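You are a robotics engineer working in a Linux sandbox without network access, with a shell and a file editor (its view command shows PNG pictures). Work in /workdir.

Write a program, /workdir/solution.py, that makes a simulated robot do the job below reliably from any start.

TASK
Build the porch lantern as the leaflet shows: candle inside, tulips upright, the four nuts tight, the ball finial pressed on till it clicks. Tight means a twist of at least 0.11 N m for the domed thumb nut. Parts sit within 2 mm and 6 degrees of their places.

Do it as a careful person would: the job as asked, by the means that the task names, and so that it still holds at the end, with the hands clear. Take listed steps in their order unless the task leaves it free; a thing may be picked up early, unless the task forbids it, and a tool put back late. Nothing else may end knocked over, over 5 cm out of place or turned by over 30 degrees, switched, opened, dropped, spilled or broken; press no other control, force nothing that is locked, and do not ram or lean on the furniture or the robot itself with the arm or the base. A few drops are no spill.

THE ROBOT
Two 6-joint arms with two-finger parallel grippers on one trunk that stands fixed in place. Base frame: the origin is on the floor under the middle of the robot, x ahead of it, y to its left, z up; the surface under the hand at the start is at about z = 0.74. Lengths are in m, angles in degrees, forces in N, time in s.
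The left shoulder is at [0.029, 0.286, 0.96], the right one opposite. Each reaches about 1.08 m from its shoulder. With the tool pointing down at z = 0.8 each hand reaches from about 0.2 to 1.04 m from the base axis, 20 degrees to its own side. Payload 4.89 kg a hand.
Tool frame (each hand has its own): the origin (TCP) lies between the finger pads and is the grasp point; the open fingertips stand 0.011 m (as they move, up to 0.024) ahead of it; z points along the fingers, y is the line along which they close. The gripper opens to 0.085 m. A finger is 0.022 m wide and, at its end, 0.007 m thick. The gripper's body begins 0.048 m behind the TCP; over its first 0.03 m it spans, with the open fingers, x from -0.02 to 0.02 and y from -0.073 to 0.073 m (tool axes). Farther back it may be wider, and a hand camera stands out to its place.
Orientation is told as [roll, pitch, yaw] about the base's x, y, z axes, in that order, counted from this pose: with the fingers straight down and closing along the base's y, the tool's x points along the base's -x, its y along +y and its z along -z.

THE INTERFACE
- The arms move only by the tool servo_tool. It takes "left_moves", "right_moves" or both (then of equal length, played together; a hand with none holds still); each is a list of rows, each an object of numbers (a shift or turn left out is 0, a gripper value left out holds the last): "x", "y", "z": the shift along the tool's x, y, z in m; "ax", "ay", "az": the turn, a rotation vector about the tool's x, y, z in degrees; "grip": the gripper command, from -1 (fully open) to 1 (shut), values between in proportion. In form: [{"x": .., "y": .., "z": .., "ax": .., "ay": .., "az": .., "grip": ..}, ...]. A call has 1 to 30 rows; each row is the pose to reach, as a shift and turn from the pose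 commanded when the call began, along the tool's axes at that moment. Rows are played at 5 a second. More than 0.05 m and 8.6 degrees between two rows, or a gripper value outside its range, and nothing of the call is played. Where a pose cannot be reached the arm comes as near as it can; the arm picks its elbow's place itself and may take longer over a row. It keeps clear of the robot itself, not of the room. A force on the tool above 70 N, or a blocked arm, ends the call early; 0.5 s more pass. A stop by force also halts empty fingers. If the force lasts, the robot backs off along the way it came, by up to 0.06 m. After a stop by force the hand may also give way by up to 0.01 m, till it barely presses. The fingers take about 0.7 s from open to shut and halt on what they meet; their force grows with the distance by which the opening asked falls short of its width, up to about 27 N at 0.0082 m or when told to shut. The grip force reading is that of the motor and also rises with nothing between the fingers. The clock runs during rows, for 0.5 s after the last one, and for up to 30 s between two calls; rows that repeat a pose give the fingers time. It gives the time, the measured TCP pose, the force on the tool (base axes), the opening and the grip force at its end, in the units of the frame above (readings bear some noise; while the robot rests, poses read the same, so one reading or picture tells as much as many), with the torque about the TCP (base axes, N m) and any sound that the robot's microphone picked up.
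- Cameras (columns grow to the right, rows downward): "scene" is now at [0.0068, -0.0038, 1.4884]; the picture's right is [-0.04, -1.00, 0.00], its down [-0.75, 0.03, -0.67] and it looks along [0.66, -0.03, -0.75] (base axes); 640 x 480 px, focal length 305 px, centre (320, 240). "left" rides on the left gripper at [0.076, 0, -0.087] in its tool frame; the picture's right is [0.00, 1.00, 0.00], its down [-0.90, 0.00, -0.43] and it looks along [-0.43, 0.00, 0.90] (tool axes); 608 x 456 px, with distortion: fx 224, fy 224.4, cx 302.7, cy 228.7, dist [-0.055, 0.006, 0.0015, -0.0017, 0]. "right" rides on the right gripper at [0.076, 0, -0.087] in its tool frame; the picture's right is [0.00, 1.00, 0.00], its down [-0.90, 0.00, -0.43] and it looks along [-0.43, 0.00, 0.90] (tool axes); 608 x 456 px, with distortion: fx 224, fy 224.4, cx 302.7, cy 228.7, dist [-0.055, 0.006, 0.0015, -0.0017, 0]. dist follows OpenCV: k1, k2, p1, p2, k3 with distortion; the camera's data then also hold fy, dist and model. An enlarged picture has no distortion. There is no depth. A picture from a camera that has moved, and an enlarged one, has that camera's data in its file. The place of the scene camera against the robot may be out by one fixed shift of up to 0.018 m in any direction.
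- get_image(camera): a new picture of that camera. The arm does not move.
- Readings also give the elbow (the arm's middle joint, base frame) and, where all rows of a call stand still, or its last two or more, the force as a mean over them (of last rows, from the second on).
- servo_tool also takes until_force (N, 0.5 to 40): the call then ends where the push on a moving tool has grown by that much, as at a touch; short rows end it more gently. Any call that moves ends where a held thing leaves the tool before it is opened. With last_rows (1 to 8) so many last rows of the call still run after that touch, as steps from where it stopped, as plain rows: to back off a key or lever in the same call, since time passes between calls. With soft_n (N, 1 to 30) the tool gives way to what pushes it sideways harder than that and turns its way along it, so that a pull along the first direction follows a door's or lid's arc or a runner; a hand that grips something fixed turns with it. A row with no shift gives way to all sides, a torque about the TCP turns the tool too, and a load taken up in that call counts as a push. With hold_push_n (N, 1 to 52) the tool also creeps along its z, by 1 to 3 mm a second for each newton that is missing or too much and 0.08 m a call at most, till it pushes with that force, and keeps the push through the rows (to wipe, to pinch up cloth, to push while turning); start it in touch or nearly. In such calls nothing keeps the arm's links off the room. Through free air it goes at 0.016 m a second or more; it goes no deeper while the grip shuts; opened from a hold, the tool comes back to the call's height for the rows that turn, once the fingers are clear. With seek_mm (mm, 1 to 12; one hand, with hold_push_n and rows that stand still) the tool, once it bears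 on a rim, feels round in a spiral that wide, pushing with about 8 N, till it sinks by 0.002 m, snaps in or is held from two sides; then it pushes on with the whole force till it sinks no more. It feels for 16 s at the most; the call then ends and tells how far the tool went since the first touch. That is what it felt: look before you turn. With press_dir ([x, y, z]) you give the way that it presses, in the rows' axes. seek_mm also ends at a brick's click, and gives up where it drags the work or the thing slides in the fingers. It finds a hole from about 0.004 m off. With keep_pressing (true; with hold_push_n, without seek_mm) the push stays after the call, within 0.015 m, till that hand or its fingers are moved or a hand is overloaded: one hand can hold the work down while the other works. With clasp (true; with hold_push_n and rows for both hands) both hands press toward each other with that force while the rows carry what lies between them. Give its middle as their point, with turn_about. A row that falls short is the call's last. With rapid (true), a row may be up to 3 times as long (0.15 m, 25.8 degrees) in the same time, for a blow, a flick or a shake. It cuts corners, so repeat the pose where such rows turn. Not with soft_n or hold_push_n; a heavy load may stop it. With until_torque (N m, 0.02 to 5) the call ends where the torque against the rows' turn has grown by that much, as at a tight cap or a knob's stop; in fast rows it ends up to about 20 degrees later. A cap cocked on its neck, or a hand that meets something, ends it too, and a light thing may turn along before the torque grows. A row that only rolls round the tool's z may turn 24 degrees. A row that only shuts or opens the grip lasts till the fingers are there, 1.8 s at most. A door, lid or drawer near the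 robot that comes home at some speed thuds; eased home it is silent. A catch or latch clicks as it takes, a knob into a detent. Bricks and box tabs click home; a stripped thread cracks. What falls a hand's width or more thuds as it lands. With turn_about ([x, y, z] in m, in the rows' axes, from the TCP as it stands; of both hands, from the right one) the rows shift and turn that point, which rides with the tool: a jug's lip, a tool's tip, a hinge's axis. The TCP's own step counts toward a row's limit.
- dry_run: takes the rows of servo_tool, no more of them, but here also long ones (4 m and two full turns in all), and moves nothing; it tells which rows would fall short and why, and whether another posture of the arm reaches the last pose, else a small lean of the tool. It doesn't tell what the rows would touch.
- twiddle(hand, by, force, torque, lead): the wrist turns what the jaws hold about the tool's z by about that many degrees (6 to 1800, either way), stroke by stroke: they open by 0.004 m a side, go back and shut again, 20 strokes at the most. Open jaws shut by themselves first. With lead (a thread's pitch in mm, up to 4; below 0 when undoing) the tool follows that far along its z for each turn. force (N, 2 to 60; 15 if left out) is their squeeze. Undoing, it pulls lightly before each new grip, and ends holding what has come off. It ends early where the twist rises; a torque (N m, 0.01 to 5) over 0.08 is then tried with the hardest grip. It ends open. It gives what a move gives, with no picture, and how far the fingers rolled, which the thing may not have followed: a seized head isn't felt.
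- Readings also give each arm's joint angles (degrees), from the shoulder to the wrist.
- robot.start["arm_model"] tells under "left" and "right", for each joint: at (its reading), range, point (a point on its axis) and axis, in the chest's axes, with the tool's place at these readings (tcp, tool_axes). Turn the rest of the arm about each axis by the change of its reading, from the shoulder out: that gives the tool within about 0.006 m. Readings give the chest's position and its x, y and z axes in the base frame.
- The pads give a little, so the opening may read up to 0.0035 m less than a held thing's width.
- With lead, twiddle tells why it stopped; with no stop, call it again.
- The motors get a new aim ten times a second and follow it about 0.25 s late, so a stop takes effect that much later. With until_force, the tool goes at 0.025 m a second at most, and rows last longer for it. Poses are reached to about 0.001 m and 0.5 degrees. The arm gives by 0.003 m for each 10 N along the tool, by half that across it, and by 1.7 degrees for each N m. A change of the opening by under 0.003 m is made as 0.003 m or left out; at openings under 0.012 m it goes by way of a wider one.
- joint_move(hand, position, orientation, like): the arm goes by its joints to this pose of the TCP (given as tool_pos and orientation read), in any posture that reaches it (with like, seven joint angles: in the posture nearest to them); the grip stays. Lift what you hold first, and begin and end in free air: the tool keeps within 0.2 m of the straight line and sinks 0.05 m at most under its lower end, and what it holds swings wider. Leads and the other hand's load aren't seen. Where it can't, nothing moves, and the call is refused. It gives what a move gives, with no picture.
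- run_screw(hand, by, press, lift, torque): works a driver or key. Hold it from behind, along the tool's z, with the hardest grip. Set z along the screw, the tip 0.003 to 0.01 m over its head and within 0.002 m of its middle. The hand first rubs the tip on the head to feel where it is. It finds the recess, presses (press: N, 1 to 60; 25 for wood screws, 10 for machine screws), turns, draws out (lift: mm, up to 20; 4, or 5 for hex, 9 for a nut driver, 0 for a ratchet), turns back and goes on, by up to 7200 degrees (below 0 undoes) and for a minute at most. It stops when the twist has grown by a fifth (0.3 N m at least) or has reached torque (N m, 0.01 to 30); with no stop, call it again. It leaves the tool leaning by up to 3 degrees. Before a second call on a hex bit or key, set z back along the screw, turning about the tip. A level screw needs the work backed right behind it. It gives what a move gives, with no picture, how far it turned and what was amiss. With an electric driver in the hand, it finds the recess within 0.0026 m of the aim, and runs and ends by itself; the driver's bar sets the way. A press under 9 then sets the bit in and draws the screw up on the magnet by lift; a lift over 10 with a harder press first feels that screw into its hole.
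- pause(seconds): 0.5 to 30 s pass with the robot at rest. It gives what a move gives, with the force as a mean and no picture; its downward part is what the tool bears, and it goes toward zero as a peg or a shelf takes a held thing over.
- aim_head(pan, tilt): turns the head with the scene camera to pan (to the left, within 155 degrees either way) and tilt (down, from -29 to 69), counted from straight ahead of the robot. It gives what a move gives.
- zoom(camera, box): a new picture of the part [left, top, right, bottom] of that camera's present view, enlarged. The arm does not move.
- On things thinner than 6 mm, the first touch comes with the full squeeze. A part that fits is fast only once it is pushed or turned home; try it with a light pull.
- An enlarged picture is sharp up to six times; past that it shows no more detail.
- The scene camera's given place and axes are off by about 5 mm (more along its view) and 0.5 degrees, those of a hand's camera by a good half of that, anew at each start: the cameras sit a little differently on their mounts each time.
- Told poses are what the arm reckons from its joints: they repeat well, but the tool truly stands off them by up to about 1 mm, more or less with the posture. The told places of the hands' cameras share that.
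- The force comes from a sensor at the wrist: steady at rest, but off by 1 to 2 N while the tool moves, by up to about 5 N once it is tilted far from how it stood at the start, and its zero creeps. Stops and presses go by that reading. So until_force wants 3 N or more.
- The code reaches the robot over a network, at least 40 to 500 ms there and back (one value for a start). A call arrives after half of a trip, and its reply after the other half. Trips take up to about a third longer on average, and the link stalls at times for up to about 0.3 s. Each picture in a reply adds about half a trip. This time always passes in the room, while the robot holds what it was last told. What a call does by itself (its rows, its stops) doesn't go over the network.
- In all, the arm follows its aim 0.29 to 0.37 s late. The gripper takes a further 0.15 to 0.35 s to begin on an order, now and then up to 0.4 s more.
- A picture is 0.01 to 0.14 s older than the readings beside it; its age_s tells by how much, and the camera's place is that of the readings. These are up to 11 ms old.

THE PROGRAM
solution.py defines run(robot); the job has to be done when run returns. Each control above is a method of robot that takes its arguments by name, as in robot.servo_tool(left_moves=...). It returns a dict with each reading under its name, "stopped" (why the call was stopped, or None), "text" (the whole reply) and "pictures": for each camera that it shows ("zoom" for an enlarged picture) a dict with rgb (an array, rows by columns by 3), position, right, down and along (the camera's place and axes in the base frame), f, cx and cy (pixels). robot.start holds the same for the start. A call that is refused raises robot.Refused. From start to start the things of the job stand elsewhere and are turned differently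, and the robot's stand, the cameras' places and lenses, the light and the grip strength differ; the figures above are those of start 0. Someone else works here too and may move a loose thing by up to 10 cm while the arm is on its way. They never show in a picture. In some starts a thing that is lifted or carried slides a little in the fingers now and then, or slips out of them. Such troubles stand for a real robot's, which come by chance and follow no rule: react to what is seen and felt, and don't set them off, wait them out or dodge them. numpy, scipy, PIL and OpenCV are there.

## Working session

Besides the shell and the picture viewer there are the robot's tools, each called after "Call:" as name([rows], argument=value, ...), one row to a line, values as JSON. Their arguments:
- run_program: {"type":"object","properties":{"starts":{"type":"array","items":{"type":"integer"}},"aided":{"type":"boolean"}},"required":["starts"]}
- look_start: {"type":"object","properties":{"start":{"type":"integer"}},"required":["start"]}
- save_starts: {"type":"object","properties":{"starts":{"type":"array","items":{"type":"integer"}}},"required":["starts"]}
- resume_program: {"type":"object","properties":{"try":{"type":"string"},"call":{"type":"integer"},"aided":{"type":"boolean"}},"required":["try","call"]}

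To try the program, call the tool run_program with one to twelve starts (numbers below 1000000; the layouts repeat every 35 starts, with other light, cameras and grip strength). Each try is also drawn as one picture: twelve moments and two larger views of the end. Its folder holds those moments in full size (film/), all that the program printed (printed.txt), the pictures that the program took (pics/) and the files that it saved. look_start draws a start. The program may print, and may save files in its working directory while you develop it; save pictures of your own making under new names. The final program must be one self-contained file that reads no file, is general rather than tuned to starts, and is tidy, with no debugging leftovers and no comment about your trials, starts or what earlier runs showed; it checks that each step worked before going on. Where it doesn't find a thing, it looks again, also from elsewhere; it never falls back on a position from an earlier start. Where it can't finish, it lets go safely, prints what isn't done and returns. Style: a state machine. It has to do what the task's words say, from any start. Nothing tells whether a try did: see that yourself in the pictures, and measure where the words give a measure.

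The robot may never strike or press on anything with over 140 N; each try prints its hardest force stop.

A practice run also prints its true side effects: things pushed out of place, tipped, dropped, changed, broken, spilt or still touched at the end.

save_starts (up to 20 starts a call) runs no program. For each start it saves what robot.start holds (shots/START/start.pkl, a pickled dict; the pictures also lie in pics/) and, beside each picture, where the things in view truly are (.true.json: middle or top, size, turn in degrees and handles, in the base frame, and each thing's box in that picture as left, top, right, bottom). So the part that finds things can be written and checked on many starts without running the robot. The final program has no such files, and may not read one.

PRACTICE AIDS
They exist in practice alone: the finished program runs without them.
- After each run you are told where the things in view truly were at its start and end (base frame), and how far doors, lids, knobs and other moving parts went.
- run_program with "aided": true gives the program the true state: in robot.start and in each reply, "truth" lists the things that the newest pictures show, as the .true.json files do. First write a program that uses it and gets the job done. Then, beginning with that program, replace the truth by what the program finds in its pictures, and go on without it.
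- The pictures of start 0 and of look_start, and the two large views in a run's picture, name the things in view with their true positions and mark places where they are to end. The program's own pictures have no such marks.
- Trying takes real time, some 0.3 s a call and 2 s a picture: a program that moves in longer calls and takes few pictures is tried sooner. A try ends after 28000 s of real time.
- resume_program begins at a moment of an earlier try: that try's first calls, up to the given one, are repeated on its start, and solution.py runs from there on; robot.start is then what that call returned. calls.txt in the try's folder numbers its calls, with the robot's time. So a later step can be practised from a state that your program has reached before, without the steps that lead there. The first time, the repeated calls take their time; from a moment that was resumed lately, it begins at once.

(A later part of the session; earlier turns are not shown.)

```bash
cd /workdir; cat src/e_bench.py; for f in tmp/a0.txt tmp/a1.txt; do tail -n 3 $f; done
```

```text
# ---------------------------------------------------------------- what stands where

TABLE_GUESS = 741.0
KIT = {FRAME: 1, PANEL: 4, POST: 4, ROOF: 1, CANDLE: 1, HOLDER: 1, FINIAL: 1, NUT: 4}
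SMALL = (NUT, FINIAL)
STANDS = {POST: POST_PEG, PANEL: PANEL_RACK, FRAME: FRAME_RESTS}
LYING = {FINIAL: 83.5, ROOF: 131.0}     # the tilt of a part that lies on its side, where that isn't 90
SURE, PLAUSIBLE = 0.6, 0.42     # merits of a fit

# Seen from the mat: the table, the walls on the left and behind, the cabinet on the left wall, and two heaps of cloth.
TABLE_FRONT = -200.0
ROOM = [box((TABLE_FRONT - 30, 600), (-900, 720), (-60, -MAT_THICKNESS)), box((-1200, 600), (715, 900), (-60, 1200)),
        box((570, 700), (-1200, 900), (-60, 1200)), box((-860, -435), (562, 720), (240, 560)),
        box((70, 300), (450, 650), (-60, 35)), box((120, 390), (-680, -460), (-60, 55))]
UNSEEN = box((-220, 220), (-450, 450), (0, ROD_TOP + 10))
BULK = [box((-82, 82), (-82, 82), (0, ROD_TOP + 25))]       # the finished lantern, with room to spare


@dataclass(eq=False)
class Thing:
    shape: Shape
    T: np.ndarray

    @property
    def middle(self):
        return apply(self.T, self.shape.middle)

    @property
    def tilt(self):
        return angle_between(self.T[:3, 2], Z)

    @property
    def head_down(self):
        return self.shape in SMALL and self.tilt > 100

    @property
    def square_tilt(self):
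        """The nearest tilt in which it could rest with nothing to lean on."""
        if self.shape is FINIAL and self.head_down:
            return self.tilt
        return min((0.0, LYING.get(self.shape, 90.0), 180.0), key=lambda tilt: abs(tilt - self.tilt))

    @property
    def heading(self):
        """Which way it is tilted."""
        return math.degrees(math.atan2(self.T[1, 2], self.T[0, 2]))

    @property
    def bottom(self):
        return float(apply(self.T, self.shape.corners)[:, 2].min())

    @property
    def top(self):
        return float(apply(self.T, self.shape.corners)[:, 2].max())


def resting(shape, tilt, heading, spin=0.0, lift=0.0):
    """The part tipped by `tilt` toward `heading`, with its middle over the origin and its bottom at `lift`."""
    axes = turn(Z, heading) @ turn(Y, tilt) @ turn(Z, spin)
    T = pose(-axes @ shape.middle, axes)
    return shifted(T, (lift - Thing(shape, T).bottom) * Z)


def stances(shape, fallen):
    """The ways in which a part may rest: as laid out or, after a fall, also lying or leaning on something."""
    lying = LYING.get(shape, 90.0)
    if shape in SMALL:
        out = [resting(shape, lying, h) for h in range(0, 360, 20)] + [resting(shape, 0, 0)]
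        return out + [resting(shape, tilt, h) for tilt in (120, 150) for h in range(0, 360, 30) if shape is FINIAL]
    period, step = min(shape.spin, 180 if shape is PANEL else 90), 15 if shape is POST else 5
    lifts = (0, 12) if shape is FRAME else (0,)
    out = [resting(shape, 0, h, lift=lift) for h in range(0, max(period, 1), step) for lift in lifts]
    if fallen and shape in (POST, PANEL):
        out += [resting(shape, tilt, h, 90 * (shape is PANEL)) for tilt in (90, 80, 70, 58, 45, 30, 15)
                for h in range(0, 180 if tilt == 90 else 360, 6)]
        on_side = ((0, 0), (20, 0), (40, 0), (60, 0), (77, 0), (90, 16)) if shape is PANEL else ()
        out += [resting(shape, 90, h, spin, lift) for spin, lift in on_side
                for h in range(0, 360 if spin % 90 else 180, 6)]
    elif fallen and shape is FRAME:
        out += [resting(shape, tilt, h, spin) for tilt in (9, 20) for h in range(0, 360, 45)
                for spin in range(0, 90, 6)]
    elif fallen:
        out += [resting(shape, lying, h) for h in range(0, 360, 15)]
        out += [resting(shape, 22, h, spin) for h in range(0, 360, 45) for spin in range(0, max(shape.spin, 1), 15)]
    return out


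def grid(xs, ys, step):
    return np.mgrid[xs[0]:xs[1] + 1:step, ys[0]:ys[1] + 1:step, 0:1].reshape(3, -1).T.astype(float)


def end_over_end(shape, T):
    """The pose turned upside down about the part's middle; a post looks the same after it."""
    R = turn(unit(X + Y), 180)
    return T @ pose(shape.middle - R @ shape.middle, R)


def look_alikes(shape, T):
    """Other poses that a rough search can't tell from this one."""
    if shape is POST:
        return [T @ level(0, 0, 0, a) for a in (90, 180, 270)]
    return [end_over_end(shape, T)] if shape in (NUT, HOLDER) and Thing(shape, T).tilt > 40 else []


def right_way_up(views, T, others):
    """A panel's pose, turned end over end if the orange of its tulip shows better that way."""
    def redness(P):
        points = apply(P, TULIP)
        tones = [sample(toned(view.smoothed(1.0)), view.project(points)[0][:, None])[~view.hidden(points, others), 0, 1]
                 for view in views]
        return np.concatenate(tones + [[0.5]]).mean()

    flipped = T @ pose(PANEL_HEIGHT * Z, turn(Y, 180))
    note("tulip", redness(T), redness(flipped))
    return flipped if redness(flipped) > redness(T) + 0.08 else T


def tumbled(shape, T, eye):
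    """Poses on the same line of sight that a part may have if it has rolled or leans on something."""
    if shape in SMALL:
        ways = [(0, 0), (180, 0)] + [(tilt, h) for tilt in (30, 150) for h in range(0, 360, 60)]
        ways += [(tilt, h) for tilt in (60, 90, 120) for h in range(0, 360, 36)]
        turned = [turn(Z, h) @ turn(Y, tilt) for tilt, h in ways]
    else:
        turned = [turn(axis, 20) @ T[:3, :3] for axis in circle(1, 0, count=8) if shape not in STANDS]
    centre = shape.balls[0][1] * Z if shape.balls else shape.middle
    sight, bottom = apply(T, centre) - eye, Thing(shape, T).bottom
    poses = [pose(apply(T, centre) - axes @ centre, axes) for axes in turned]
    return [shifted(P, (bottom - Thing(shape, P).bottom) * sight / sight[2]) for P in poses]


def best_of(fits):
    return max(fits, key=lambda f: f.merit, default=Fit(None))


def step_for(shape):
    """How finely a search has to comb the bench for a part."""
    return 3 if shape in SMALL or shape in (POST, PANEL) else 5


def unspun(shape, T):
    """A round part's pose with its y axis level."""
    if shape.spin or abs(T[2, 2]) > 0.9999:
        return T
    across = unit(np.cross(Z, T[:3, 2]))
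    return pose(T[:3, 3], np.column_stack([np.cross(across, T[:3, 2]), across, T[:3, 2]]))


class Bench:
    def __init__(self):
        self.mat = None
        self.leaflet = None
        self.fixtures = []
        self.base = None
        self.fitted = []        # Things with their poses in the base's frame
        self.loose = []
        self.lost = []          # Things that are no longer where they were last seen
        self.surveyed = False

    def on_mat(self, points, margin=0.0):
        return (np.abs(apply(inverse(self.mat), points)[..., :2]) < np.array(MAT_HALF) - margin).all(axis=-1)

    def floor(self, points, margin=0.0):
        return self.mat[2, 3] - MAT_THICKNESS * ~self.on_mat(points, margin)

    def on_floor(self, points):
        return np.c_[points[:, :2], self.floor(points)]

    def everywhere(self, step, beyond=80):
        x, y = np.array(MAT_HALF) + beyond
        return self.on_floor(apply(self.mat, grid((-x, x), (-y, y), step)))

    def around(self, point, radius, step):
        return self.on_floor(point + grid((-radius, radius), (-radius, radius), step))

    def on_table(self, points):
        return apply(inverse(self.mat), points)[..., 0] > TABLE_FRONT

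    def on_ledges(self, places):
        """Those of the places that lie under the base's plate or the loose frame, raised to their tops."""
        ledges = [(self.base, PLATE)] + [(t.T, FRAME_THICKNESS) for t in self.loose if t.shape is FRAME]
        under = lambda T: np.abs(apply(inverse(T), places)[:, :2]).max(axis=1) < 67
        return np.concatenate([places[under(T)] * (1, 1, 0) + (T[2, 3] + height) * Z for T, height in ledges])

    def lantern(self):
        """The base with all that is on it, as one shape."""
        shape = Shape("base", "wood", 90)
        shape.add(BASE, np.eye(4))
        shape.filling = BASE.filling
        for thing in self.fitted:
            shape.add(thing.shape, thing.T)
        return shape

    def lantern_parts(self):
        if self.base is None:
            return []
        return [(BASE.solids, self.base)] + [(t.shape.solids, self.base @ t.T) for t in self.fitted]

    def surroundings(self, without=None):
        """Everything off the lantern, but for the bench's top."""
        leaflet = [] if self.leaflet is None else [(LEAFLET.solids, self.leaflet)]
        return self.fixtures + leaflet + [(t.shape.solids, t.T) for t in self.loose if t is not without]

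    def things(self, without=None):
        return self.surroundings(without) + self.lantern_parts()

    def room(self):
        """The mat, the table, the walls and the robot's plinth; before the survey also wherever the kit may be."""
        return [(MAT.solids + ROOM + ([] if self.surveyed else [UNSEEN]), self.mat), (PLINTH, np.eye(4))]

    def screens(self, without=None):
        return [(solids, T, 0.5) for solids, T in self.things(without)]

    def skyline(self):
        """The height that nothing of the kit reaches over."""
        return max([self.base[2, 3] + ROD_TOP] + [Thing(t.shape, self.base @ t.T).top for t in self.fitted])

    def near_lantern(self):
        """The small parts that lie round the lantern."""
        return [thing for thing in self.loose if thing.shape in SMALL and norm(thing.middle - self.base[:3, 3]) < 220]

    def foreseen(self):
        """What will stand in the way of the small parts when their turn comes."""
        leaflet = [] if self.leaflet is None else [(LEAFLET.solids, self.leaflet)]
        return self.fixtures + leaflet + [(BULK, self.base)]

    def room_at(self, spots, thing, edges=True):
        """How far spots are from all other things and, if asked, from the mat's and the table's edges."""
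        spots, room = self.on_floor(spots), np.full(len(spots), 200.0)
        for solids, T in self.things(thing):
            for solid, height in itertools.product(solids, (5, 40)):
                room = np.minimum(room, solid.distance(apply(inverse(T), spots + height * Z)))
        local = apply(inverse(self.mat), spots)[:, :2]
        brink = np.minimum(np.abs((np.abs(local) - MAT_HALF).max(axis=1)), local[:, 0] - TABLE_FRONT)
        return np.minimum(room, brink) if edges else room

    def free_spots(self, thing, tilt):
        """Spots on the mat with room round them for a part with the given tilt, the handiest first."""
        radius = np.linalg.norm(apply(resting(thing.shape, tilt, 0), thing.shape.corners)[:, :2], axis=1).max()
        spots = self.everywhere(15, -30 - radius / 2)
        room = self.room_at(spots, thing, False) - radius
        worth = np.where(room > 4, np.minimum(room, 55) - 0.03 * np.linalg.norm(spots - thing.middle, axis=1), -np.inf)
        out = []
        while len(out) < 16 and worth.max() > -np.inf:
            out.append(spots[np.argmax(worth)])
            worth[np.linalg.norm(spots - out[-1], axis=1) < 50] = -np.inf
        return out

    def missing(self, shape):
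        return KIT[shape] - sum(t.shape is shape for t in self.loose + self.fitted)

    def is_free(self, shape, T, without=None):
        middle = apply(T, shape.middle)
        twins = [t for t in self.loose if t.shape is shape and t is not without]
        if any(norm(t.middle - middle) < shape.radius / 3 for t in twins):
            return False
        others = [(solids, P) for solids, P in self.things(without) if solids not in STANDS.values()]
        return Bodies([(shape.solids, T)]).clearance(Bodies(others), 0, -3.5) > -3.5

    def may_lean(self, thing, known):
        return self.room_at(thing.middle[None], known)[0] < thing.shape.radius

    def doubt(self, thing, known):
        """What speaks against a pose that was fitted without regard to the bench."""
        corners = apply(thing.T, thing.shape.corners)
        sunk = np.max(self.floor(corners, 3) - corners[:, 2])
        askew = 0 if self.may_lean(thing, known) else abs(thing.tilt - thing.square_tilt)
        return np.interp(sunk, (2.5, 4.5), (0.1, 0.3)) + np.interp(askew, (3, 30), (0, 0.3))

    def is_resting(self, shape, T, fallen):
        thing = Thing(shape, T)
        height, most = thing.bottom - self.floor(thing.middle), 16 if shape is FRAME else 11
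        if fallen and Bodies([(shape.solids, T)]).clearance(Bodies(self.things()), 4) < 4:
            most = 28
        return self.on_table(thing.middle) and -4 - MAT_THICKNESS * (thing.tilt > 5) < height < most

    def rests(self, shape, T):
        """The poses near T in which a part rests squarely or leans off the mat's edge, each with its slack in tilt."""
        thing = Thing(shape, T)
        tilt = thing.square_tilt
        axes = swing(T[:3, 2], turn(Z, thing.heading) @ turn(Y, tilt) @ Z) @ T[:3, :3]
        if shape.spin and 0 < tilt < 180:
            axes = axes @ turn(Z, wrap(signed_angle(axes[:, 1], np.cross(Z, axes[:, 2]), axes[:, 2]), 90))

        def landed(axes, floor):
            P = pose(thing.middle - axes @ shape.middle, axes)
            return shifted(P, (floor - Thing(shape, P).bottom) * Z)

        top, corners = self.mat[2, 3], apply(landed(axes, 0), shape.corners)
        feet, out = corners[corners[:, 2] < 1.5], []
        slack = 12.0 if shape is FINIAL and thing.head_down else 0.1
        if self.on_mat(thing.middle, -4):
            out.append((landed(axes, top + 12 * (shape is FRAME and thing.bottom > top + 6)), slack))
        if not self.on_mat(feet, 3).any():
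            out.append((landed(axes, top - MAT_THICKNESS), slack))
        local = apply(inverse(self.mat), thing.middle)
        side = int(np.argmax(np.abs(local[:2]) - MAT_HALF))
        outward = np.sign(local[side]) * self.mat[:3, side]
        beyond = (feet - self.mat[:3, 3]) @ outward - MAT_HALF[side]
        if beyond.min() < 10 and beyond.max() > max(MAT_THICKNESS, -0.4 * beyond.min()):
            lean = min(math.degrees(math.asin(MAT_THICKNESS / beyond.max())), 30.0)
            P = landed(turn(cross(Z, outward), lean) @ axes, top - MAT_THICKNESS)
            crown = (T - P)[:3, 2] * shape.middle[2] * (1, 1, 0)
            out += [(shifted(P, side * crown), 4.0) for side in ((0, 1, -1) if norm(crown) > 2 else (0,))]
        return out

    def refine(self, views, shape, T, known=None):
        """The best fit near a rough pose; resting on the bench is likelier than leaning on something else."""
        others = self.screens(known)

        def rested(P, slack, reach):
            foot = shape.corners[np.argmin(apply(P, shape.corners)[:, 2])] if slack > 1 else None
            return fit(views, shape, P, (6, 6, 0.15, slack, slack, 10), reach, others, foot)

        def attempt(guess, reach):
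            slack = (6, 6, 4, 3, 3, 6) if shape.radius > 55 else (6, 6, 5, 9, 9, 12)
            free = fit(views, shape, guess, slack, reach, others)
            free.score -= self.doubt(Thing(shape, free.T), known)
            fits = [rested(*rest, reach) for P in (guess, free.T) for rest in self.rests(shape, P)]
            if self.is_free(shape, free.T, known):
                fits = [f for f in fits if self.is_free(shape, f.T, known)]
            return best_of([free] + fits)

        best = attempt(T, 3.0)
        if best.merit > 0.25:
            rival = best_of(attempt(P, 1.0 if shape is POST else 3.0) for P in look_alikes(shape, best.T))
            best = rival if rival.merit > best.merit + (0.08 if known and shape is not POST else 0) else best
        fallen_panel = shape is PANEL and Thing(shape, best.T).tilt > 8
        best.T = right_way_up(views, best.T, others) if fallen_panel else unspun(shape, best.T)
        return best

    def examine(self, views, thing):
        """The best fit of a known part in close views, whichever way it may be tilted."""
        shape, others = thing.shape, self.screens(thing)
        best = self.refine(views, shape, thing.T, thing)
        if shape is PANEL and best.merit < 0.75:        # it is so thin that a fit may hang on one of its edges
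            best = best_of([best] + [self.refine(views, shape, moved(thing.T, y=side), thing) for side in (-3, 3)])
        if shape is FINIAL or self.may_lean(Thing(shape, best.T), thing):
            poses = tumbled(shape, best.T, views[-1].eye)
            rough = max((fit(views, shape, P, (6, 6, 4, 20, 20, 20), 4.0, others) for P in poses),
                        key=lambda f: f.evidence, default=Fit(None))
            if rough.evidence > best.evidence + 0.08:
                rival = self.refine(views, shape, rough.T, thing)
                best = rival if rival.evidence > best.evidence + 0.06 else best
        return best

    def sightings(self, views, shape, places, step, wanted, fallen):
        """Fits of a shape that could be real parts and aren't known yet, the best first."""
        screens, places = self.screens(), places[self.on_table(places)]
        if fallen:
            places = np.concatenate([places, self.on_ledges(places)])
        for solids, T in self.things():
            for solid in solids if solids not in STANDS.values() else ():
                places = places[solid.distance(apply(inverse(T), places + (24 if fallen else 8) * Z)) > -1]
        rough = scan(views, shape, stances(shape, fallen), places, step, 3 * wanted + 4 + 5 * fallen, screens)
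        fits = [fit(views, shape, T, (6, 6, 3, 1, 1, 8), step + 1.0, screens) for T in rough]
        fits = [f for f in sorted(fits, key=lambda f: -f.merit) if f.merit > 0.2 and self.is_free(shape, f.T)]
        good = []
        for first in fits:
            near = [f for f in good if norm(apply(f.T, shape.middle) - apply(first.T, shape.middle)) < 9]
            if len(good) < 2 * wanted + 2 and len(near) < 2 and all(gap(f.T, first.T)[1] > 20 for f in near):
                good.append(self.refine(views, shape, first.T))
        good = [f for f in good if f.merit > PLAUSIBLE and (f.count > 50 or shape in SMALL)]
        return sorted((f for f in good if self.is_resting(shape, f.T, fallen)), key=lambda f: -f.evidence)

    def search(self, views, shape, places, fallen=False, least=PLAUSIBLE):
        """Adds the missing parts of a shape that the views show with at least some merit."""
        wanted = self.missing(shape)
        for best in self.sightings(views, shape, places, step_for(shape), wanted, fallen) if wanted and views else ():
            if self.missing(shape) and best.merit > least and self.is_free(shape, best.T) \
                    and not self.is_other_kind(views, shape, best):
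                self.add(shape, best.T)
                note("found a", shape.name, self.loose[-1].middle.round(1), "tilt", self.loose[-1].tilt, "merit", best.merit)
                keep(views if fallen else [], [(shape, best.T)], self.screens(self.loose[-1]))

    def add(self, shape, T):
        thing = Thing(shape, T)
        self.loose.append(thing)
        if not self.surveyed and shape in STANDS:
            along_mat = pose(T[:3, 3], self.mat[:3, :3])
            self.fixtures.append((STANDS[shape], along_mat if shape is FRAME else T))
        return thing

    def lose(self, thing):
        if thing in self.loose:
            self.loose.remove(thing)
        self.lost.append(thing)

    def verify(self, views):
        """Finds the lantern anew, and gives up the places of loose parts that the views don't bear out."""
        for thing in list(self.loose):
            best = fit(views, thing.shape, thing.T, (3, 3, 0.5, 1, 1, 5), 4.0, self.screens(thing))
            note("verify", thing.shape.name, thing.middle, best.score, best.colour, best.count)
            if best.count >= 25 and best.merit < PLAUSIBLE:
                log(f"the {thing.shape.name} is gone from its place")
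                self.lose(thing)
            elif best.count >= 25 and gap(best.T, thing.T)[0] > 2:
                thing.T = best.T
        if any(view.inside(view.project(apply(self.base, (0, 0, PLATE)))[0], 60) for view in views):
            best = self.fit_lantern(views, 6.0)
            found = best.T if best.score > 0.5 else self.search_base(views, self.around(self.base[:3, 3], 130, 6), 6)
            if found is not None:
                self.place_base(found)

    def fit_lantern(self, views, reach, cover=()):
        screens = [(solids, T, 0.5) for solids, T in self.surroundings()] + list(cover)
        lantern = self.lantern()
        best = fit(views, lantern, self.base, (reach, reach, 0.1, 0.02, 0.02, reach), reach, screens)
        note("lantern", desc(inverse(self.base) @ best.T), best.score, best.colour, best.count)
        keep(views, [(lantern, best.T)], screens)
        return best

    def place_base(self, T, point=np.zeros(3)):
        """Takes over a fit of the lantern, made level without shifting the given point of it sideways."""
        base = level(0, 0, self.mat[2, 3], yaw_of(self.base) + wrap(yaw_of(T) - yaw_of(self.base), 90))
        point = apply(base, point)
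        self.base = shifted(base, (T[:3, 3] + swing(Z, T[:3, 2]) @ (point - base[:3, 3]) - point) * (1, 1, 0))

    def is_other_kind(self, views, shape, best):
        """Nuts and the finial are alike from afar."""
        other = {NUT: FINIAL, FINIAL: NUT}.get(shape)
        if other is None or not self.missing(other):
            return False
        rivals = self.sightings(views, other, self.around(apply(best.T, shape.middle), 10, 2), 2, 1, False)
        return best_of(rivals).merit > best.merit + 0.03

    def search_base(self, views, places, step):
        shape = self.lantern()
        rough = scan(views, shape, stances(shape, False), places, step, 6)
        best = best_of(fit(views, shape, T, (8, 8, 6, 0.1, 0.1, 5), step + 2.0) for T in rough)
        return best.T if best.merit > PLAUSIBLE else None

    def find_leaflet(self, views):
        turned = [level(70, 0, 0, yaw_of(self.mat) + yaw) for yaw in range(-24, 25, 4)]
        places = apply(self.mat, grid((80, 320), (-250, 250), 12) - MAT_THICKNESS * Z)
        best = best_of(fit(views, LEAFLET, T, (30, 30, 8, 0.5, 0.5, 8), 20)
                       for T in scan(views, LEAFLET, turned, places, 12, 8))
        note("leaflet", desc(inverse(self.mat) @ best.T) if best.score else None, best.score, best.colour)
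        keep(views, [(LEAFLET, best.T)])
        self.leaflet = best.T if best.score > 0.25 else self.leaflet

    def refine_mat(self, views):
        """Corrects the head camera's rough idea of the mat, and of the leaflet with it."""
        turned = [level(0, 0, 0, yaw_of(self.mat) + yaw) for yaw in range(-4, 5, 2)]
        rough = scan(views, MAT, turned, self.mat[:3, 3] + grid((-70, 70), (-70, 70), 7), 7, 3)
        best = best_of(fit(views, MAT, T, (20, 20, 0.1, 0.01, 0.01, 3), 10) for T in rough + [self.mat])
        if best.merit < 0.25:
            raise Trouble("the mat's edges are not in sight")
        if self.leaflet is not None:
            self.leaflet = best.T @ inverse(self.mat) @ self.leaflet
        self.mat = best.T

    def refine_leaflet(self, views):
        """Sets the leaflet down on the table where the hands' cameras see its foot."""
        turned = [level(0, 0, 0, yaw_of(self.leaflet) + yaw) for yaw in range(-6, 7, 2)]
        places = grid((-50, 50), (-50, 50), 5) + (*self.leaflet[:2, 3], self.mat[2, 3] - MAT_THICKNESS)
        best = best_of(fit(views, LEAFLET, T, (10, 10, 0.1, 0.01, 0.01, 3), 8)
                       for T in scan(views, LEAFLET, turned, places, 5, 6))
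        note("leaflet", desc(inverse(self.leaflet) @ best.T) if best.score else None, best.merit, best.count)
        if best.merit > 0.5 and best.count > 40:
            self.leaflet = best.T

mix 24 30 mat [452.  30.] 0 | 10 | base | [427.  21.  -4.] | rows | 3699 | grasps | 22 | 65s |  [479] leave holder right | # the lantern is built
mix 4 4 mat [491. -36.] 0 | 11 | base | [555. -55.  80.] | rows | 3865 | grasps | 23 | 77s |  [450] leave holder right |  [601] leave holder right | # the lantern is built
mix 19 8 mat [420.  53.] 0 | 12 | base | [452.  38.  17.] | rows | 4222 | grasps | 26 | 68s | # the lantern is built
mix 23 9 mat [420.  68.] 0 | 1012 | base | [460.  68.   0.] | rows | 3803 | grasps | 23 | 66s | # the lantern is built
mix 4 25 mat [493. -25.] 0 | 1013 | base | [524. -42.   9.] | rows | 4231 | grasps | 26 | 72s |  [469] leave holder right | # the lantern is built
mix 18 13 mat [554. 121.] 0 | 1014 | base | [582. 121.  67.] | rows | 3842 | grasps | 24 | 56s | # the lantern is built
```

```bash
cd /workdir; cat src/d_arm.py; cat dev/s3.py; cat res.sh build.sh
```

```text
# ---------------------------------------------------------------- the arms

class Trouble(Exception):
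    """A step did not work out; the state machine recovers and tries again."""


DOWN = np.diag([-1.0, 1.0, -1.0])
WIDE = 85.0
DETOURS = np.random.default_rng(0).normal(0, (20, 18, 22, 22, 15, 0), (50, 6))     # offsets of the joints


def upright(yaw):
    """Tool axes with the fingers straight down."""
    return turn(Z, yaw) @ DOWN


def fingertip(opening):
    """How far the fingertips stand ahead of the TCP."""
    return float(np.sqrt(57.5 ** 2 - (opening / 2 - 5.5) ** 2)) - 33.0


def prism(half_width, section):
    return Solid([(x, y, z) for x in (-half_width, half_width) for y, z in section])


HAND = [Solid(np.r_[rectangle(20, 18, -48), rectangle(21, 38, -70),
                    circle(42, -88, count=8), circle(41, -160, count=8)]),
        box((-58, -30), (-19, 19), (-126, -81)), box((30, 75), (-8, 8), (-129, -100)),
        box((60, 102), (-16, 16), (-124, -79))]
PLINTH = [box((-300, 160), (-600, 600), (0, 788))]
WRIST = [Solid(np.r_[circle(42, -160, count=8), circle(42, -300, count=8)])]


@lru_cache(maxsize=None)
def fingers(opening):
    """The bodies of both fingers in the tool's frame, at an opening in whole mm."""
    y, tip = opening / 2, fingertip(opening)
    ky, kz = np.interp(opening, (0, 45, 85), (57, 63, 63)), np.interp(opening, (0, 45, 85), (-67, -79, -90))
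    pieces = [(11, [(y, tip), (y + 7.5, tip), (y + 7.5, tip - 38), (y, tip - 38)]),
              (8, [(y + 7, tip - 5), (y + 14.5, tip - 8), (y + 14.5, tip - 38), (y + 7, tip - 38)]),
              (14, [(y + 1, tip - 40), (y + 14, tip - 37), (y + 32, tip - 45), (y + 33, tip - 56), (y + 1, tip - 50)]),
              (20, [(y + 1, tip - 44), (y + 14, tip - 42), (20, -85), (6, -80)]),
              (14, [(y + 19, tip - 51), (y + 33, tip - 49), (ky + 7, kz + 3), (ky, kz - 8), (ky - 8, kz - 3)])]
    return [prism(half, [(side * a, b) for a, b in points]) for half, points in pieces for side in (-1, 1)]


@lru_cache(maxsize=None)
def tube(radius, start, end):
    return [Solid(np.r_[circle(radius, start, count=8), circle(radius, end, count=8)])]


class Chain:
    """An arm's joints, and the way to reach a pose in the posture that it starts in."""

    def __init__(self, start, side):
        model, used = start["arm_model"][side], [0, 1, 3, 4, 5, 6]
        chest = pose(1000 * np.array(start["chest position"]), np.array(start["chest axes"]).T)
        self.at, self.ranges = np.array(model["at"])[used], np.array(model["range"])[used]
        self.points = apply(chest, 1000 * np.array(model["point"])[used])
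        self.axes = unit(np.array(model["axis"])[used] @ chest[:3, :3].T)
        self.tool = chest @ pose(1000 * np.array(model["tcp"]), np.array(model["tool_axes"]).T)
        self.length = (self.tool[:3, 3] - self.points[4]) @ self.tool[:3, 2]
        self.roll_sense = np.sign(self.axes[5] @ self.tool[:3, 2])

    def solve(self, T):
        """Joint angles and the arm's bodies, from the wrist back to the foot, for a tool pose; None out of reach."""
        (foot, shoulder, elbow, wrist, _, _), (up, n, _, _, bend, _) = self.points, self.axes
        home = self.tool[:3, 3] - self.length * self.tool[:3, 2]
        goal = T[:3, 3] - self.length * T[:3, 2]
        aside, radius = (home - foot) @ n, norm(cross(goal - foot, up))
        if radius < abs(aside) + 50:
            return None
        slant = np.degrees(np.arccos(aside / radius)) * np.sign(signed_angle(n, home - foot, up))
        pan = wrap(signed_angle(n, goal - foot, up) - slant)
        panned = turn(up, pan)
        goal, R = foot + panned.T @ (goal - foot), panned.T @ T[:3, :3]
        new_bend = unit(cross(n, R[:, 2])) * np.sign(cross(n, self.tool[:3, 2]) @ bend)
        knuckle = goal - ((home - wrist) @ bend) * new_bend
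        upper, fore, span = (v - (v @ n) * n for v in (elbow - shoulder, wrist - elbow, knuckle - shoulder))
        cosine = (span @ span - upper @ upper - fore @ fore) / (2 * norm(upper) * norm(fore))
        if abs(cosine) > 0.97:
            return None
        was = signed_angle(upper, fore, n)
        flex = np.degrees(np.arccos(cosine)) * np.sign(was) - was
        lift = signed_angle(upper + turn(n, flex) @ fore, span, n)
        pitch = signed_angle(bend, new_bend, n)
        carried = turn(n, pitch) @ self.tool[:3, :3]
        sway = signed_angle(carried[:, 2], R[:, 2], new_bend)
        roll = signed_angle(turn(new_bend, sway) @ carried[:, 0], R[:, 0], R[:, 2]) * self.roll_sense
        senses = [1, 1, np.sign(self.axes[2] @ n), np.sign(self.axes[3] @ n), 1, 1]
        angles = self.at + np.array([pan, lift, flex, pitch - lift - flex, sway, roll]) * senses
        angles[5] = wrap(angles[5])
        elbow = shoulder + turn(n, lift) @ upper + ((wrist - shoulder) @ n) * n
        wrist = knuckle + ((wrist - knuckle) @ n) * n
        inner = shoulder + turn(n, lift) @ upper
        links = []
        for a, b, radius, beyond in ((knuckle, goal, 44, 62), (wrist, knuckle, 44, 62), (wrist, elbow, 48, 45),
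                                     (elbow, inner, 64, 52), (shoulder, inner, 65, 0), (shoulder, foot, 77, 77)):
            place = pose(foot + panned @ (a - foot), panned @ swing(Z, b - a))
            links.append((tube(radius, -beyond, round(norm(b - a))), place))
        return angles, links + [(tube(85, -400, 80), pose(foot))]

    def tool_at(self, angles):
        T = self.tool
        for point, axis, angle in zip(self.points[::-1], self.axes[::-1], (angles - self.at)[::-1]):
            R = turn(axis, angle)
            T = pose(point - R @ point, R) @ T
        return T

    def sweep(self, first, last):
        """Tool poses, one row apart, as the joints go evenly from the first angles to the last."""
        shares = np.linspace(0, 1, 25)
        marks = [self.tool_at(first + share * (last - first)) for share in shares]
        rows = np.cumsum([1e-9] + [max(np.divide(gap(a, b), (40, 7))) + 1e-9 for a, b in zip(marks, marks[1:])])
        shares = np.interp(np.linspace(0, rows[-1], math.ceil(rows[-1]) + 1)[1:], rows, shares)
        return [self.tool_at(first + share * (last - first)) for share in shares]

    def allows(self, angles, margin=8.0):
        return bool(np.all((angles > self.ranges[:, 0] + margin) & (angles < self.ranges[:, 1] - margin))
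                    and 22 < angles[4] < 158)


class Arm:
    def __init__(self, robot, readings, side):
        self.robot, self.readings, self.side = robot, readings, side
        self.sign = 1 if side == "left" else -1
        self.chain = Chain(robot.start, side)
        self.lens = lens_of(robot.start["pictures"][side])
        self.mount = inverse(self.T) @ told_pose(self.lens)
        self.correction, self.calibrated = np.eye(4), False
        self.cast = np.zeros(3, np.float32)
        self.home = None        # where it waits while the other arm works
        self.held = None        # a Thing, with its pose in the tool's frame
        self.taken = None       # that pose as it was when the part was gripped, or when it last slid
        self.barred = []        # poses that it has lately failed to get to
        self.heard = ""

    def read(self, name):
        return np.asarray(self.readings[f"{self.side}_{name}"], float)

    @property
    def T(self):
        axes = Rotation.from_euler("xyz", self.read("orientation"), degrees=True).as_matrix() @ DOWN
        return pose(1000 * self.read("tool_pos"), axes)

    @property
    def opening(self):
        return 1000 * float(self.read("opening"))

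    @property
    def force(self):
        return self.read("ft_force")

    @property
    def clicked(self):
        return "snap" in self.heard or "click" in self.heard

    def call(self, name, **arguments):
        try:
            reply = getattr(self.robot, name)(**arguments)
        except self.robot.Refused as refusal:
            raise Trouble(f"{name} was refused: {refusal}")
        self.readings.update(reply)
        self.heard += str(reply.get("heard", ""))
        return reply

    def play(self, poses, opening=None, **options):
        """Runs through tool poses, one per row. Returns why it stopped early, or None."""
        poses = list(poses)
        while poses:
            back, rows = inverse(self.T), []
            while poses and len(rows) < 30:
                step = back @ poses[0]
                twist = rotvec(step[:3, :3])
                if rows and norm(twist) > 150:
                    break
                poses.pop(0)
                rows.append(dict(zip(("x", "y", "z", "ax", "ay", "az"), map(float, np.r_[step[:3, 3] / 1000, twist]))))
                if opening is not None:
                    rows[-1]["grip"] = float(np.clip(1 - 2 * opening / WIDE, -1, 1))
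            reply = self.call("servo_tool", **{f"{self.side}_moves": rows}, **options)
            if reply["stopped"]:
                return reply["stopped"]
            if poses and not np.less(gap(self.T, poses[0]), (49.5, 8.5)).all():
                note("CUT", desc(self.T), desc(poses[0]), reply["text"][-200:])
                break
        return None

    def line(self, goal, step=30.0, start=None):
        start = self.T if start is None else start
        distance, angle = gap(start, goal)
        count = max(1, int(np.ceil(max(distance / step, angle / 7.0))))
        return [blend(start, goal, (k + 1) / count) for k in range(count)]

    def follow(self, poses):
        stop = self.play(poses)
        if stop:
            raise Trouble(f"the {self.side} arm {stop}")

    def go(self, goal, step=30.0):
        """A straight move."""
        self.follow(self.line(goal, step) + [goal])

    def rise(self, height):
        """Goes straight up by a height, or by as much of it as the arm reaches."""
        goals = (shifted(self.T, share * height * Z) for share in (1, 0.85, 0.7, 0.55))
        self.go(next((T for T in goals if self.links(T)), shifted(self.T, 0.4 * height * Z)), 12)

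    def settle(self, goal, tolerance):
        """Comes down on a pose again and again, until the readings agree with it sideways."""
        for _ in range(5):
            self.follow(self.line(shifted(goal, 3 * Z), 12.0) + [goal] * 2)
            if norm((self.T - goal)[:2, 3]) < tolerance:
                return

    def set_opening(self, opening):
        if abs(self.opening - opening) > 1.5 or self.held:
            self.play([self.T] * 3, opening)

    def shut_on(self, width):
        """Shuts the fingers: slowly up to a part's width, then with full force."""
        for opening in (width + 3, 0):
            self.play([self.T] * 3, opening)

    def parts(self, T):
        """All of the arm's bodies at a tool pose."""
        solved = self.chain.solve(T)
        return self.hand(T, self.opening) + (solved[1] if solved else [])

    def links(self, T):
        """The bodies from wrist to elbow at a tool pose; None if the arm can't take it."""
        solved = self.chain.solve(T)
        if solved is None or not self.chain.allows(solved[0]):
            return None
        angles, links = solved
        if angles[2] > 120 and Bodies(links[:2] + [(HAND + WRIST, T)]).clearance(Bodies(links[4:]), 14, 14) < 14:
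            return None
        return links[:4]

    def shuns(self, T):
        return any(distance < 70 and angle < 20 for distance, angle in (gap(T, P) for P in self.barred))

    def hand(self, T, opening):
        return [(fingers(round(opening)) + HAND + WRIST, T)]

    def fits(self, poses, obstacles, margin, droop=0.0):
        """Whether the arm keeps a margin to the obstacles at all the tool poses, even if its load slides down."""
        for T in poses:
            links = self.links(T)
            if links is None:
                return False
            drops = {0, droop} if self.held else ()
            load = [(self.held.shape.solids, shifted(T @ self.held.T, -drop * Z)) for drop in drops]
            if Bodies(self.hand(T, self.opening) + load + links).clearance(obstacles, margin, margin) < margin:
                return False
        return True

    def perches(self, T, top, obstacles, margin, droop):
        """The poses straight over T, up to a height, at which the arm has room to swing away."""
        out, least = [], None
        for rise in np.arange(0, top - T[2, 3], 15):
            P = shifted(T, rise * Z)
            solved = self.chain.solve(P)
            if solved is None or (out and self.links(P) is None):
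                break
            room = Bodies(solved[1][:4]).clearance(obstacles, 4)
            least = room - 2 if least is None else least
            if room < least:
                break
            if self.fits([P], obstacles, margin, droop):
                out.append(P)
        return out

    def crossings(self, ups, overs, height):
        """Ways from one of the first poses to one of the others: direct ones near a height, then roundabout ones."""
        nearest = lambda poses, z: int(np.argmin([abs(T[2, 3] - z) for T in poses]))
        pairs = dict.fromkeys((nearest(ups, height + extra), nearest(overs, height + extra))
                              for extra in (0, 20, 50, 90, 140, 200, 260, -60, -130, -400))
        ends = [(ups[i], overs[j], self.chain.solve(ups[i])[0], self.chain.solve(overs[j])[0]) for i, j in pairs]
        for up, over, first, last in ends:
            yield [up] + self.chain.sweep(first, last)[:-1] + [over]
        for up, over, _, _ in ends:
            yield [up] + self.line(over, 25, up)
        for detour, (up, over, first, last) in zip(DETOURS, itertools.cycle(ends)):
            via = (first + last) / 2 + detour
            if self.chain.allows(via):
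                yield [up] + self.chain.sweep(first, via) + self.chain.sweep(via, last)[:-1] + [over]

    def foothold(self, obstacles):
        """The present pose or, if the arm stands at one of its limits there, a pose close by where it doesn't."""
        roll = float(self.read("joint angles")[-1]) * self.chain.roll_sense
        T = self.T @ level(0, 0, 0, np.clip(roll, -165, 165) - roll)
        inward, plumb = unit((self.chain.points[1] - T[:3, 3]) * (1, 1, 0)), swing(T[:3, 2], -Z) @ T[:3, :3]
        ways = (inward, Z, -inward, -Z, cross(Z, inward), cross(inward, Z))
        near = (blend(shifted(T, size * way), pose(T[:3, 3] + size * way, plumb), share * size / 100)
                for size, share, way in itertools.product((0, 3, 8, 16, 32), (0, 1), ways))
        return self.T if self.links(self.T) else next((P for P in near if self.fits([P], obstacles, 0.5)), T)

    def route(self, goal, obstacles):
        """A way up, across and down to a pose that keeps as clear of the obstacles as it can."""
        start, height = self.foothold(obstacles), max(self.T[2, 3], goal[2, 3])
        for margin, droop in [(14, 14)] * bool(self.held) + [(14, 0), (6, 0), (2, 0)]:
            ups, overs = (self.perches(T, height + 260, obstacles, margin, droop) for T in (start, goal))
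            for way in self.crossings(ups, overs, height) if ups and overs else ():
                rise = self.line(way[0], 35, start) + way[:1] if way[0][2, 3] > start[2, 3] + 1 else []
                fall = way[-1:] + self.line(goal, 25, way[-1]) if way[-1][2, 3] > goal[2, 3] + 1 else []
                marks = itertools.chain(way, (blend(a, b, 0.5) for a, b in zip(way, way[1:])))
                if self.fits(marks, obstacles, margin, droop) and self.fits(fall, obstacles, 0.5):
                    return self.line(start) + rise + way[1:] + fall + [goal] * 3
        return None

    def travel(self, goal, obstacles):
        """Goes to a pose if there is a clear way to it, and tells whether it got there."""
        route = self.route(goal, obstacles)
        if route:
            self.follow(route)
            distance, angle = gap(self.T, goal)
            if (distance > 2 or angle > 1.5) and distance < 30 and angle < 15:
                self.go(goal)
            if gap(self.T, goal)[0] < 4:
                return True
        note("FELL SHORT", bool(route), desc(self.T), desc(goal))
        self.barred.append(goal)
        return False

    def leaning(self, point, axes, angle):
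        """The axes tipped so that the wrist comes nearer to the shoulder, for a longer reach."""
        return turn(unit(cross(Z, self.chain.points[0] - point)), angle) @ axes

    def look(self, points):
        """An enlarged picture that takes in the given points."""
        picture = zoom_on(self, self.side, self.lens, self.T @ self.mount, points)
        blockers = [(fingers(round(self.opening)) + HAND[:1], self.T, 1.5)]
        tool = pose(self.T[:3, 3], told_pose(picture)[:3, :3] @ self.mount[:3, :3].T)
        view = View(picture, tool @ self.mount, self.correction, blockers, self.cast)
        view.tool = tool
        return view


def lens_of(picture):
    return {"size": picture["rgb"].shape[1::-1], **{k: v for k, v in picture.items() if k != "rgb"}}


def zoom_on(arm, camera, lens, T, points):
    """An enlarged picture of points, by a camera at the pose T."""
    q = apply(inverse(T), np.reshape(points, (-1, 3)))
    xy = np.clip(q[:, :2] / np.maximum(q[:, 2:], 10), -1.6, 1.6)
    k1, k2 = lens.get("dist", (0, 0))[:2]
    r2 = np.sum(xy ** 2, axis=1, keepdims=True)
    pixels = lens["f"] * xy * (1 + k1 * r2 + k2 * r2 ** 2) + (lens["cx"], lens["cy"])
    size = np.array(lens["size"], float)
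    low, high = np.clip(pixels.min(axis=0), 0, size), np.clip(pixels.max(axis=0), 0, size)
    half = size * np.clip(np.max((high - low) / size), 1 / 6, 1) / 2
    middle = np.clip((low + high) / 2, half, size - half)
    edges = [int(round(v)) for v in (*(middle - half), *(middle + half))]
    return arm.call("zoom", camera=camera, box=edges)["pictures"]["zoom"]

"""panel drop injection"""
COLLECT=globals().get('COLLECT',False)
_carry=Job.carry; _lift=Job.lift; _hunt=Job.hunt; _over=Station.overviews
_ST={'n':0,'rng':np.random.default_rng(0),'which':(),'k':0}
def drop(self):
    arm=self.arm; where=self.held.middle
    arm.play([arm.T]*3,self.plan.grip.width+8); arm.play([arm.T]*3,0)
    print('DROPPED',where.round()); note('DROPPED',where)
    raise Trouble('injected drop')
def lift(self):
    rng=_ST['rng']; self._drop=False
    if self.arm.held.shape is PANEL and self.plan.slot and self.held.tilt<1 and not getattr(self,'_fell',False)*self.setbacks:
        _ST['n']+=1; self._drop=_ST['n'] in _ST['which']
    if self._drop and rng.random()<.25:
        self._fell=True; self.arm.go(shifted(self.arm.T,30*Z),10); drop(self)
    return _lift(self)
def carry(self):
    rng=_ST['rng']
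    if getattr(self,'_drop',False):
        self._drop=False; self._fell=True; arm=self.arm
        def dropping(goal,obstacles):
            route=arm.route(goal,obstacles)
            if not route: return False
            del arm.travel
            arm.play(route[:int(rng.uniform(.2,.85)*(len(route)-3))+1]); drop(self)
        arm.travel=dropping
    return _carry(self)
def overviews(self,spot,half,yaws):
    views=_over(self,spot,half,yaws)
    truth=[t for t in self.readings.get('truth',[]) if 'panel' in t['name']] if isinstance(self.readings.get('truth',[]),list) else self.readings['truth']
    note('TRUTH',_ST['k'],truth); dump((views,self.bench,spot,truth),f'h{_ST["k"]:02d}.pkl')
    for i,v in enumerate(views): cv2.imwrite(f'h{_ST["k"]:02d}_{i}.jpg',v.rgb[:,:,::-1])
    _ST['k']+=1
    return views
Job.lift=lift; Job.carry=carry; Station.overviews=overviews
_order=leaflet_order
def leaflet_order(): return _order()[:4]
Job.clearing=lambda s:False
def run(robot):
    rng=_ST['rng']=np.random.default_rng(int(abs(robot.start['right_tool_pos'][0])*1e4)+int(robot.start['pictures']['scene']['rgb'].sum()%1000))
    if not globals().get('CKPT'): _ST['which']=tuple(rng.choice([1,2,3,4],2,replace=False))
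    else: _ST['k']=50
    drive(robot,ckpt=globals().get('CKPT'),until=lambda job,state:job.setbacks>(3 if COLLECT else 20) or job.hunts>1)
#!/bin/bash
# res.sh CKFILE dev/eN.py : builds solution.py with the checkpoint embedded as CKPT
cd /workdir; python3 - "$1" <<'P'
import sys,base64,zlib
open('tmp/ck.py','w').write('CKPT=%r\n'%base64.b64encode(zlib.compress(open(sys.argv[1],'rb').read(),9)).decode())
P
shift; ./build.sh dev/devlib.py tmp/ck.py "$@"; wc -c solution.py
#!/bin/bash
# build.sh [dev driver]: joins src (and a dev driver) into solution.py
cd /workdir; python3 - "$@" <<'P'
import sys,glob
parts=[open(f).read().strip('\n') for f in sorted(glob.glob('src/*.py'))+sys.argv[1:]]
open('solution.py','w').write('\n\n\n'.join(parts)+'\n')
P
python3 -c "import ast;ast.parse(open('/workdir/solution.py').read())"
```

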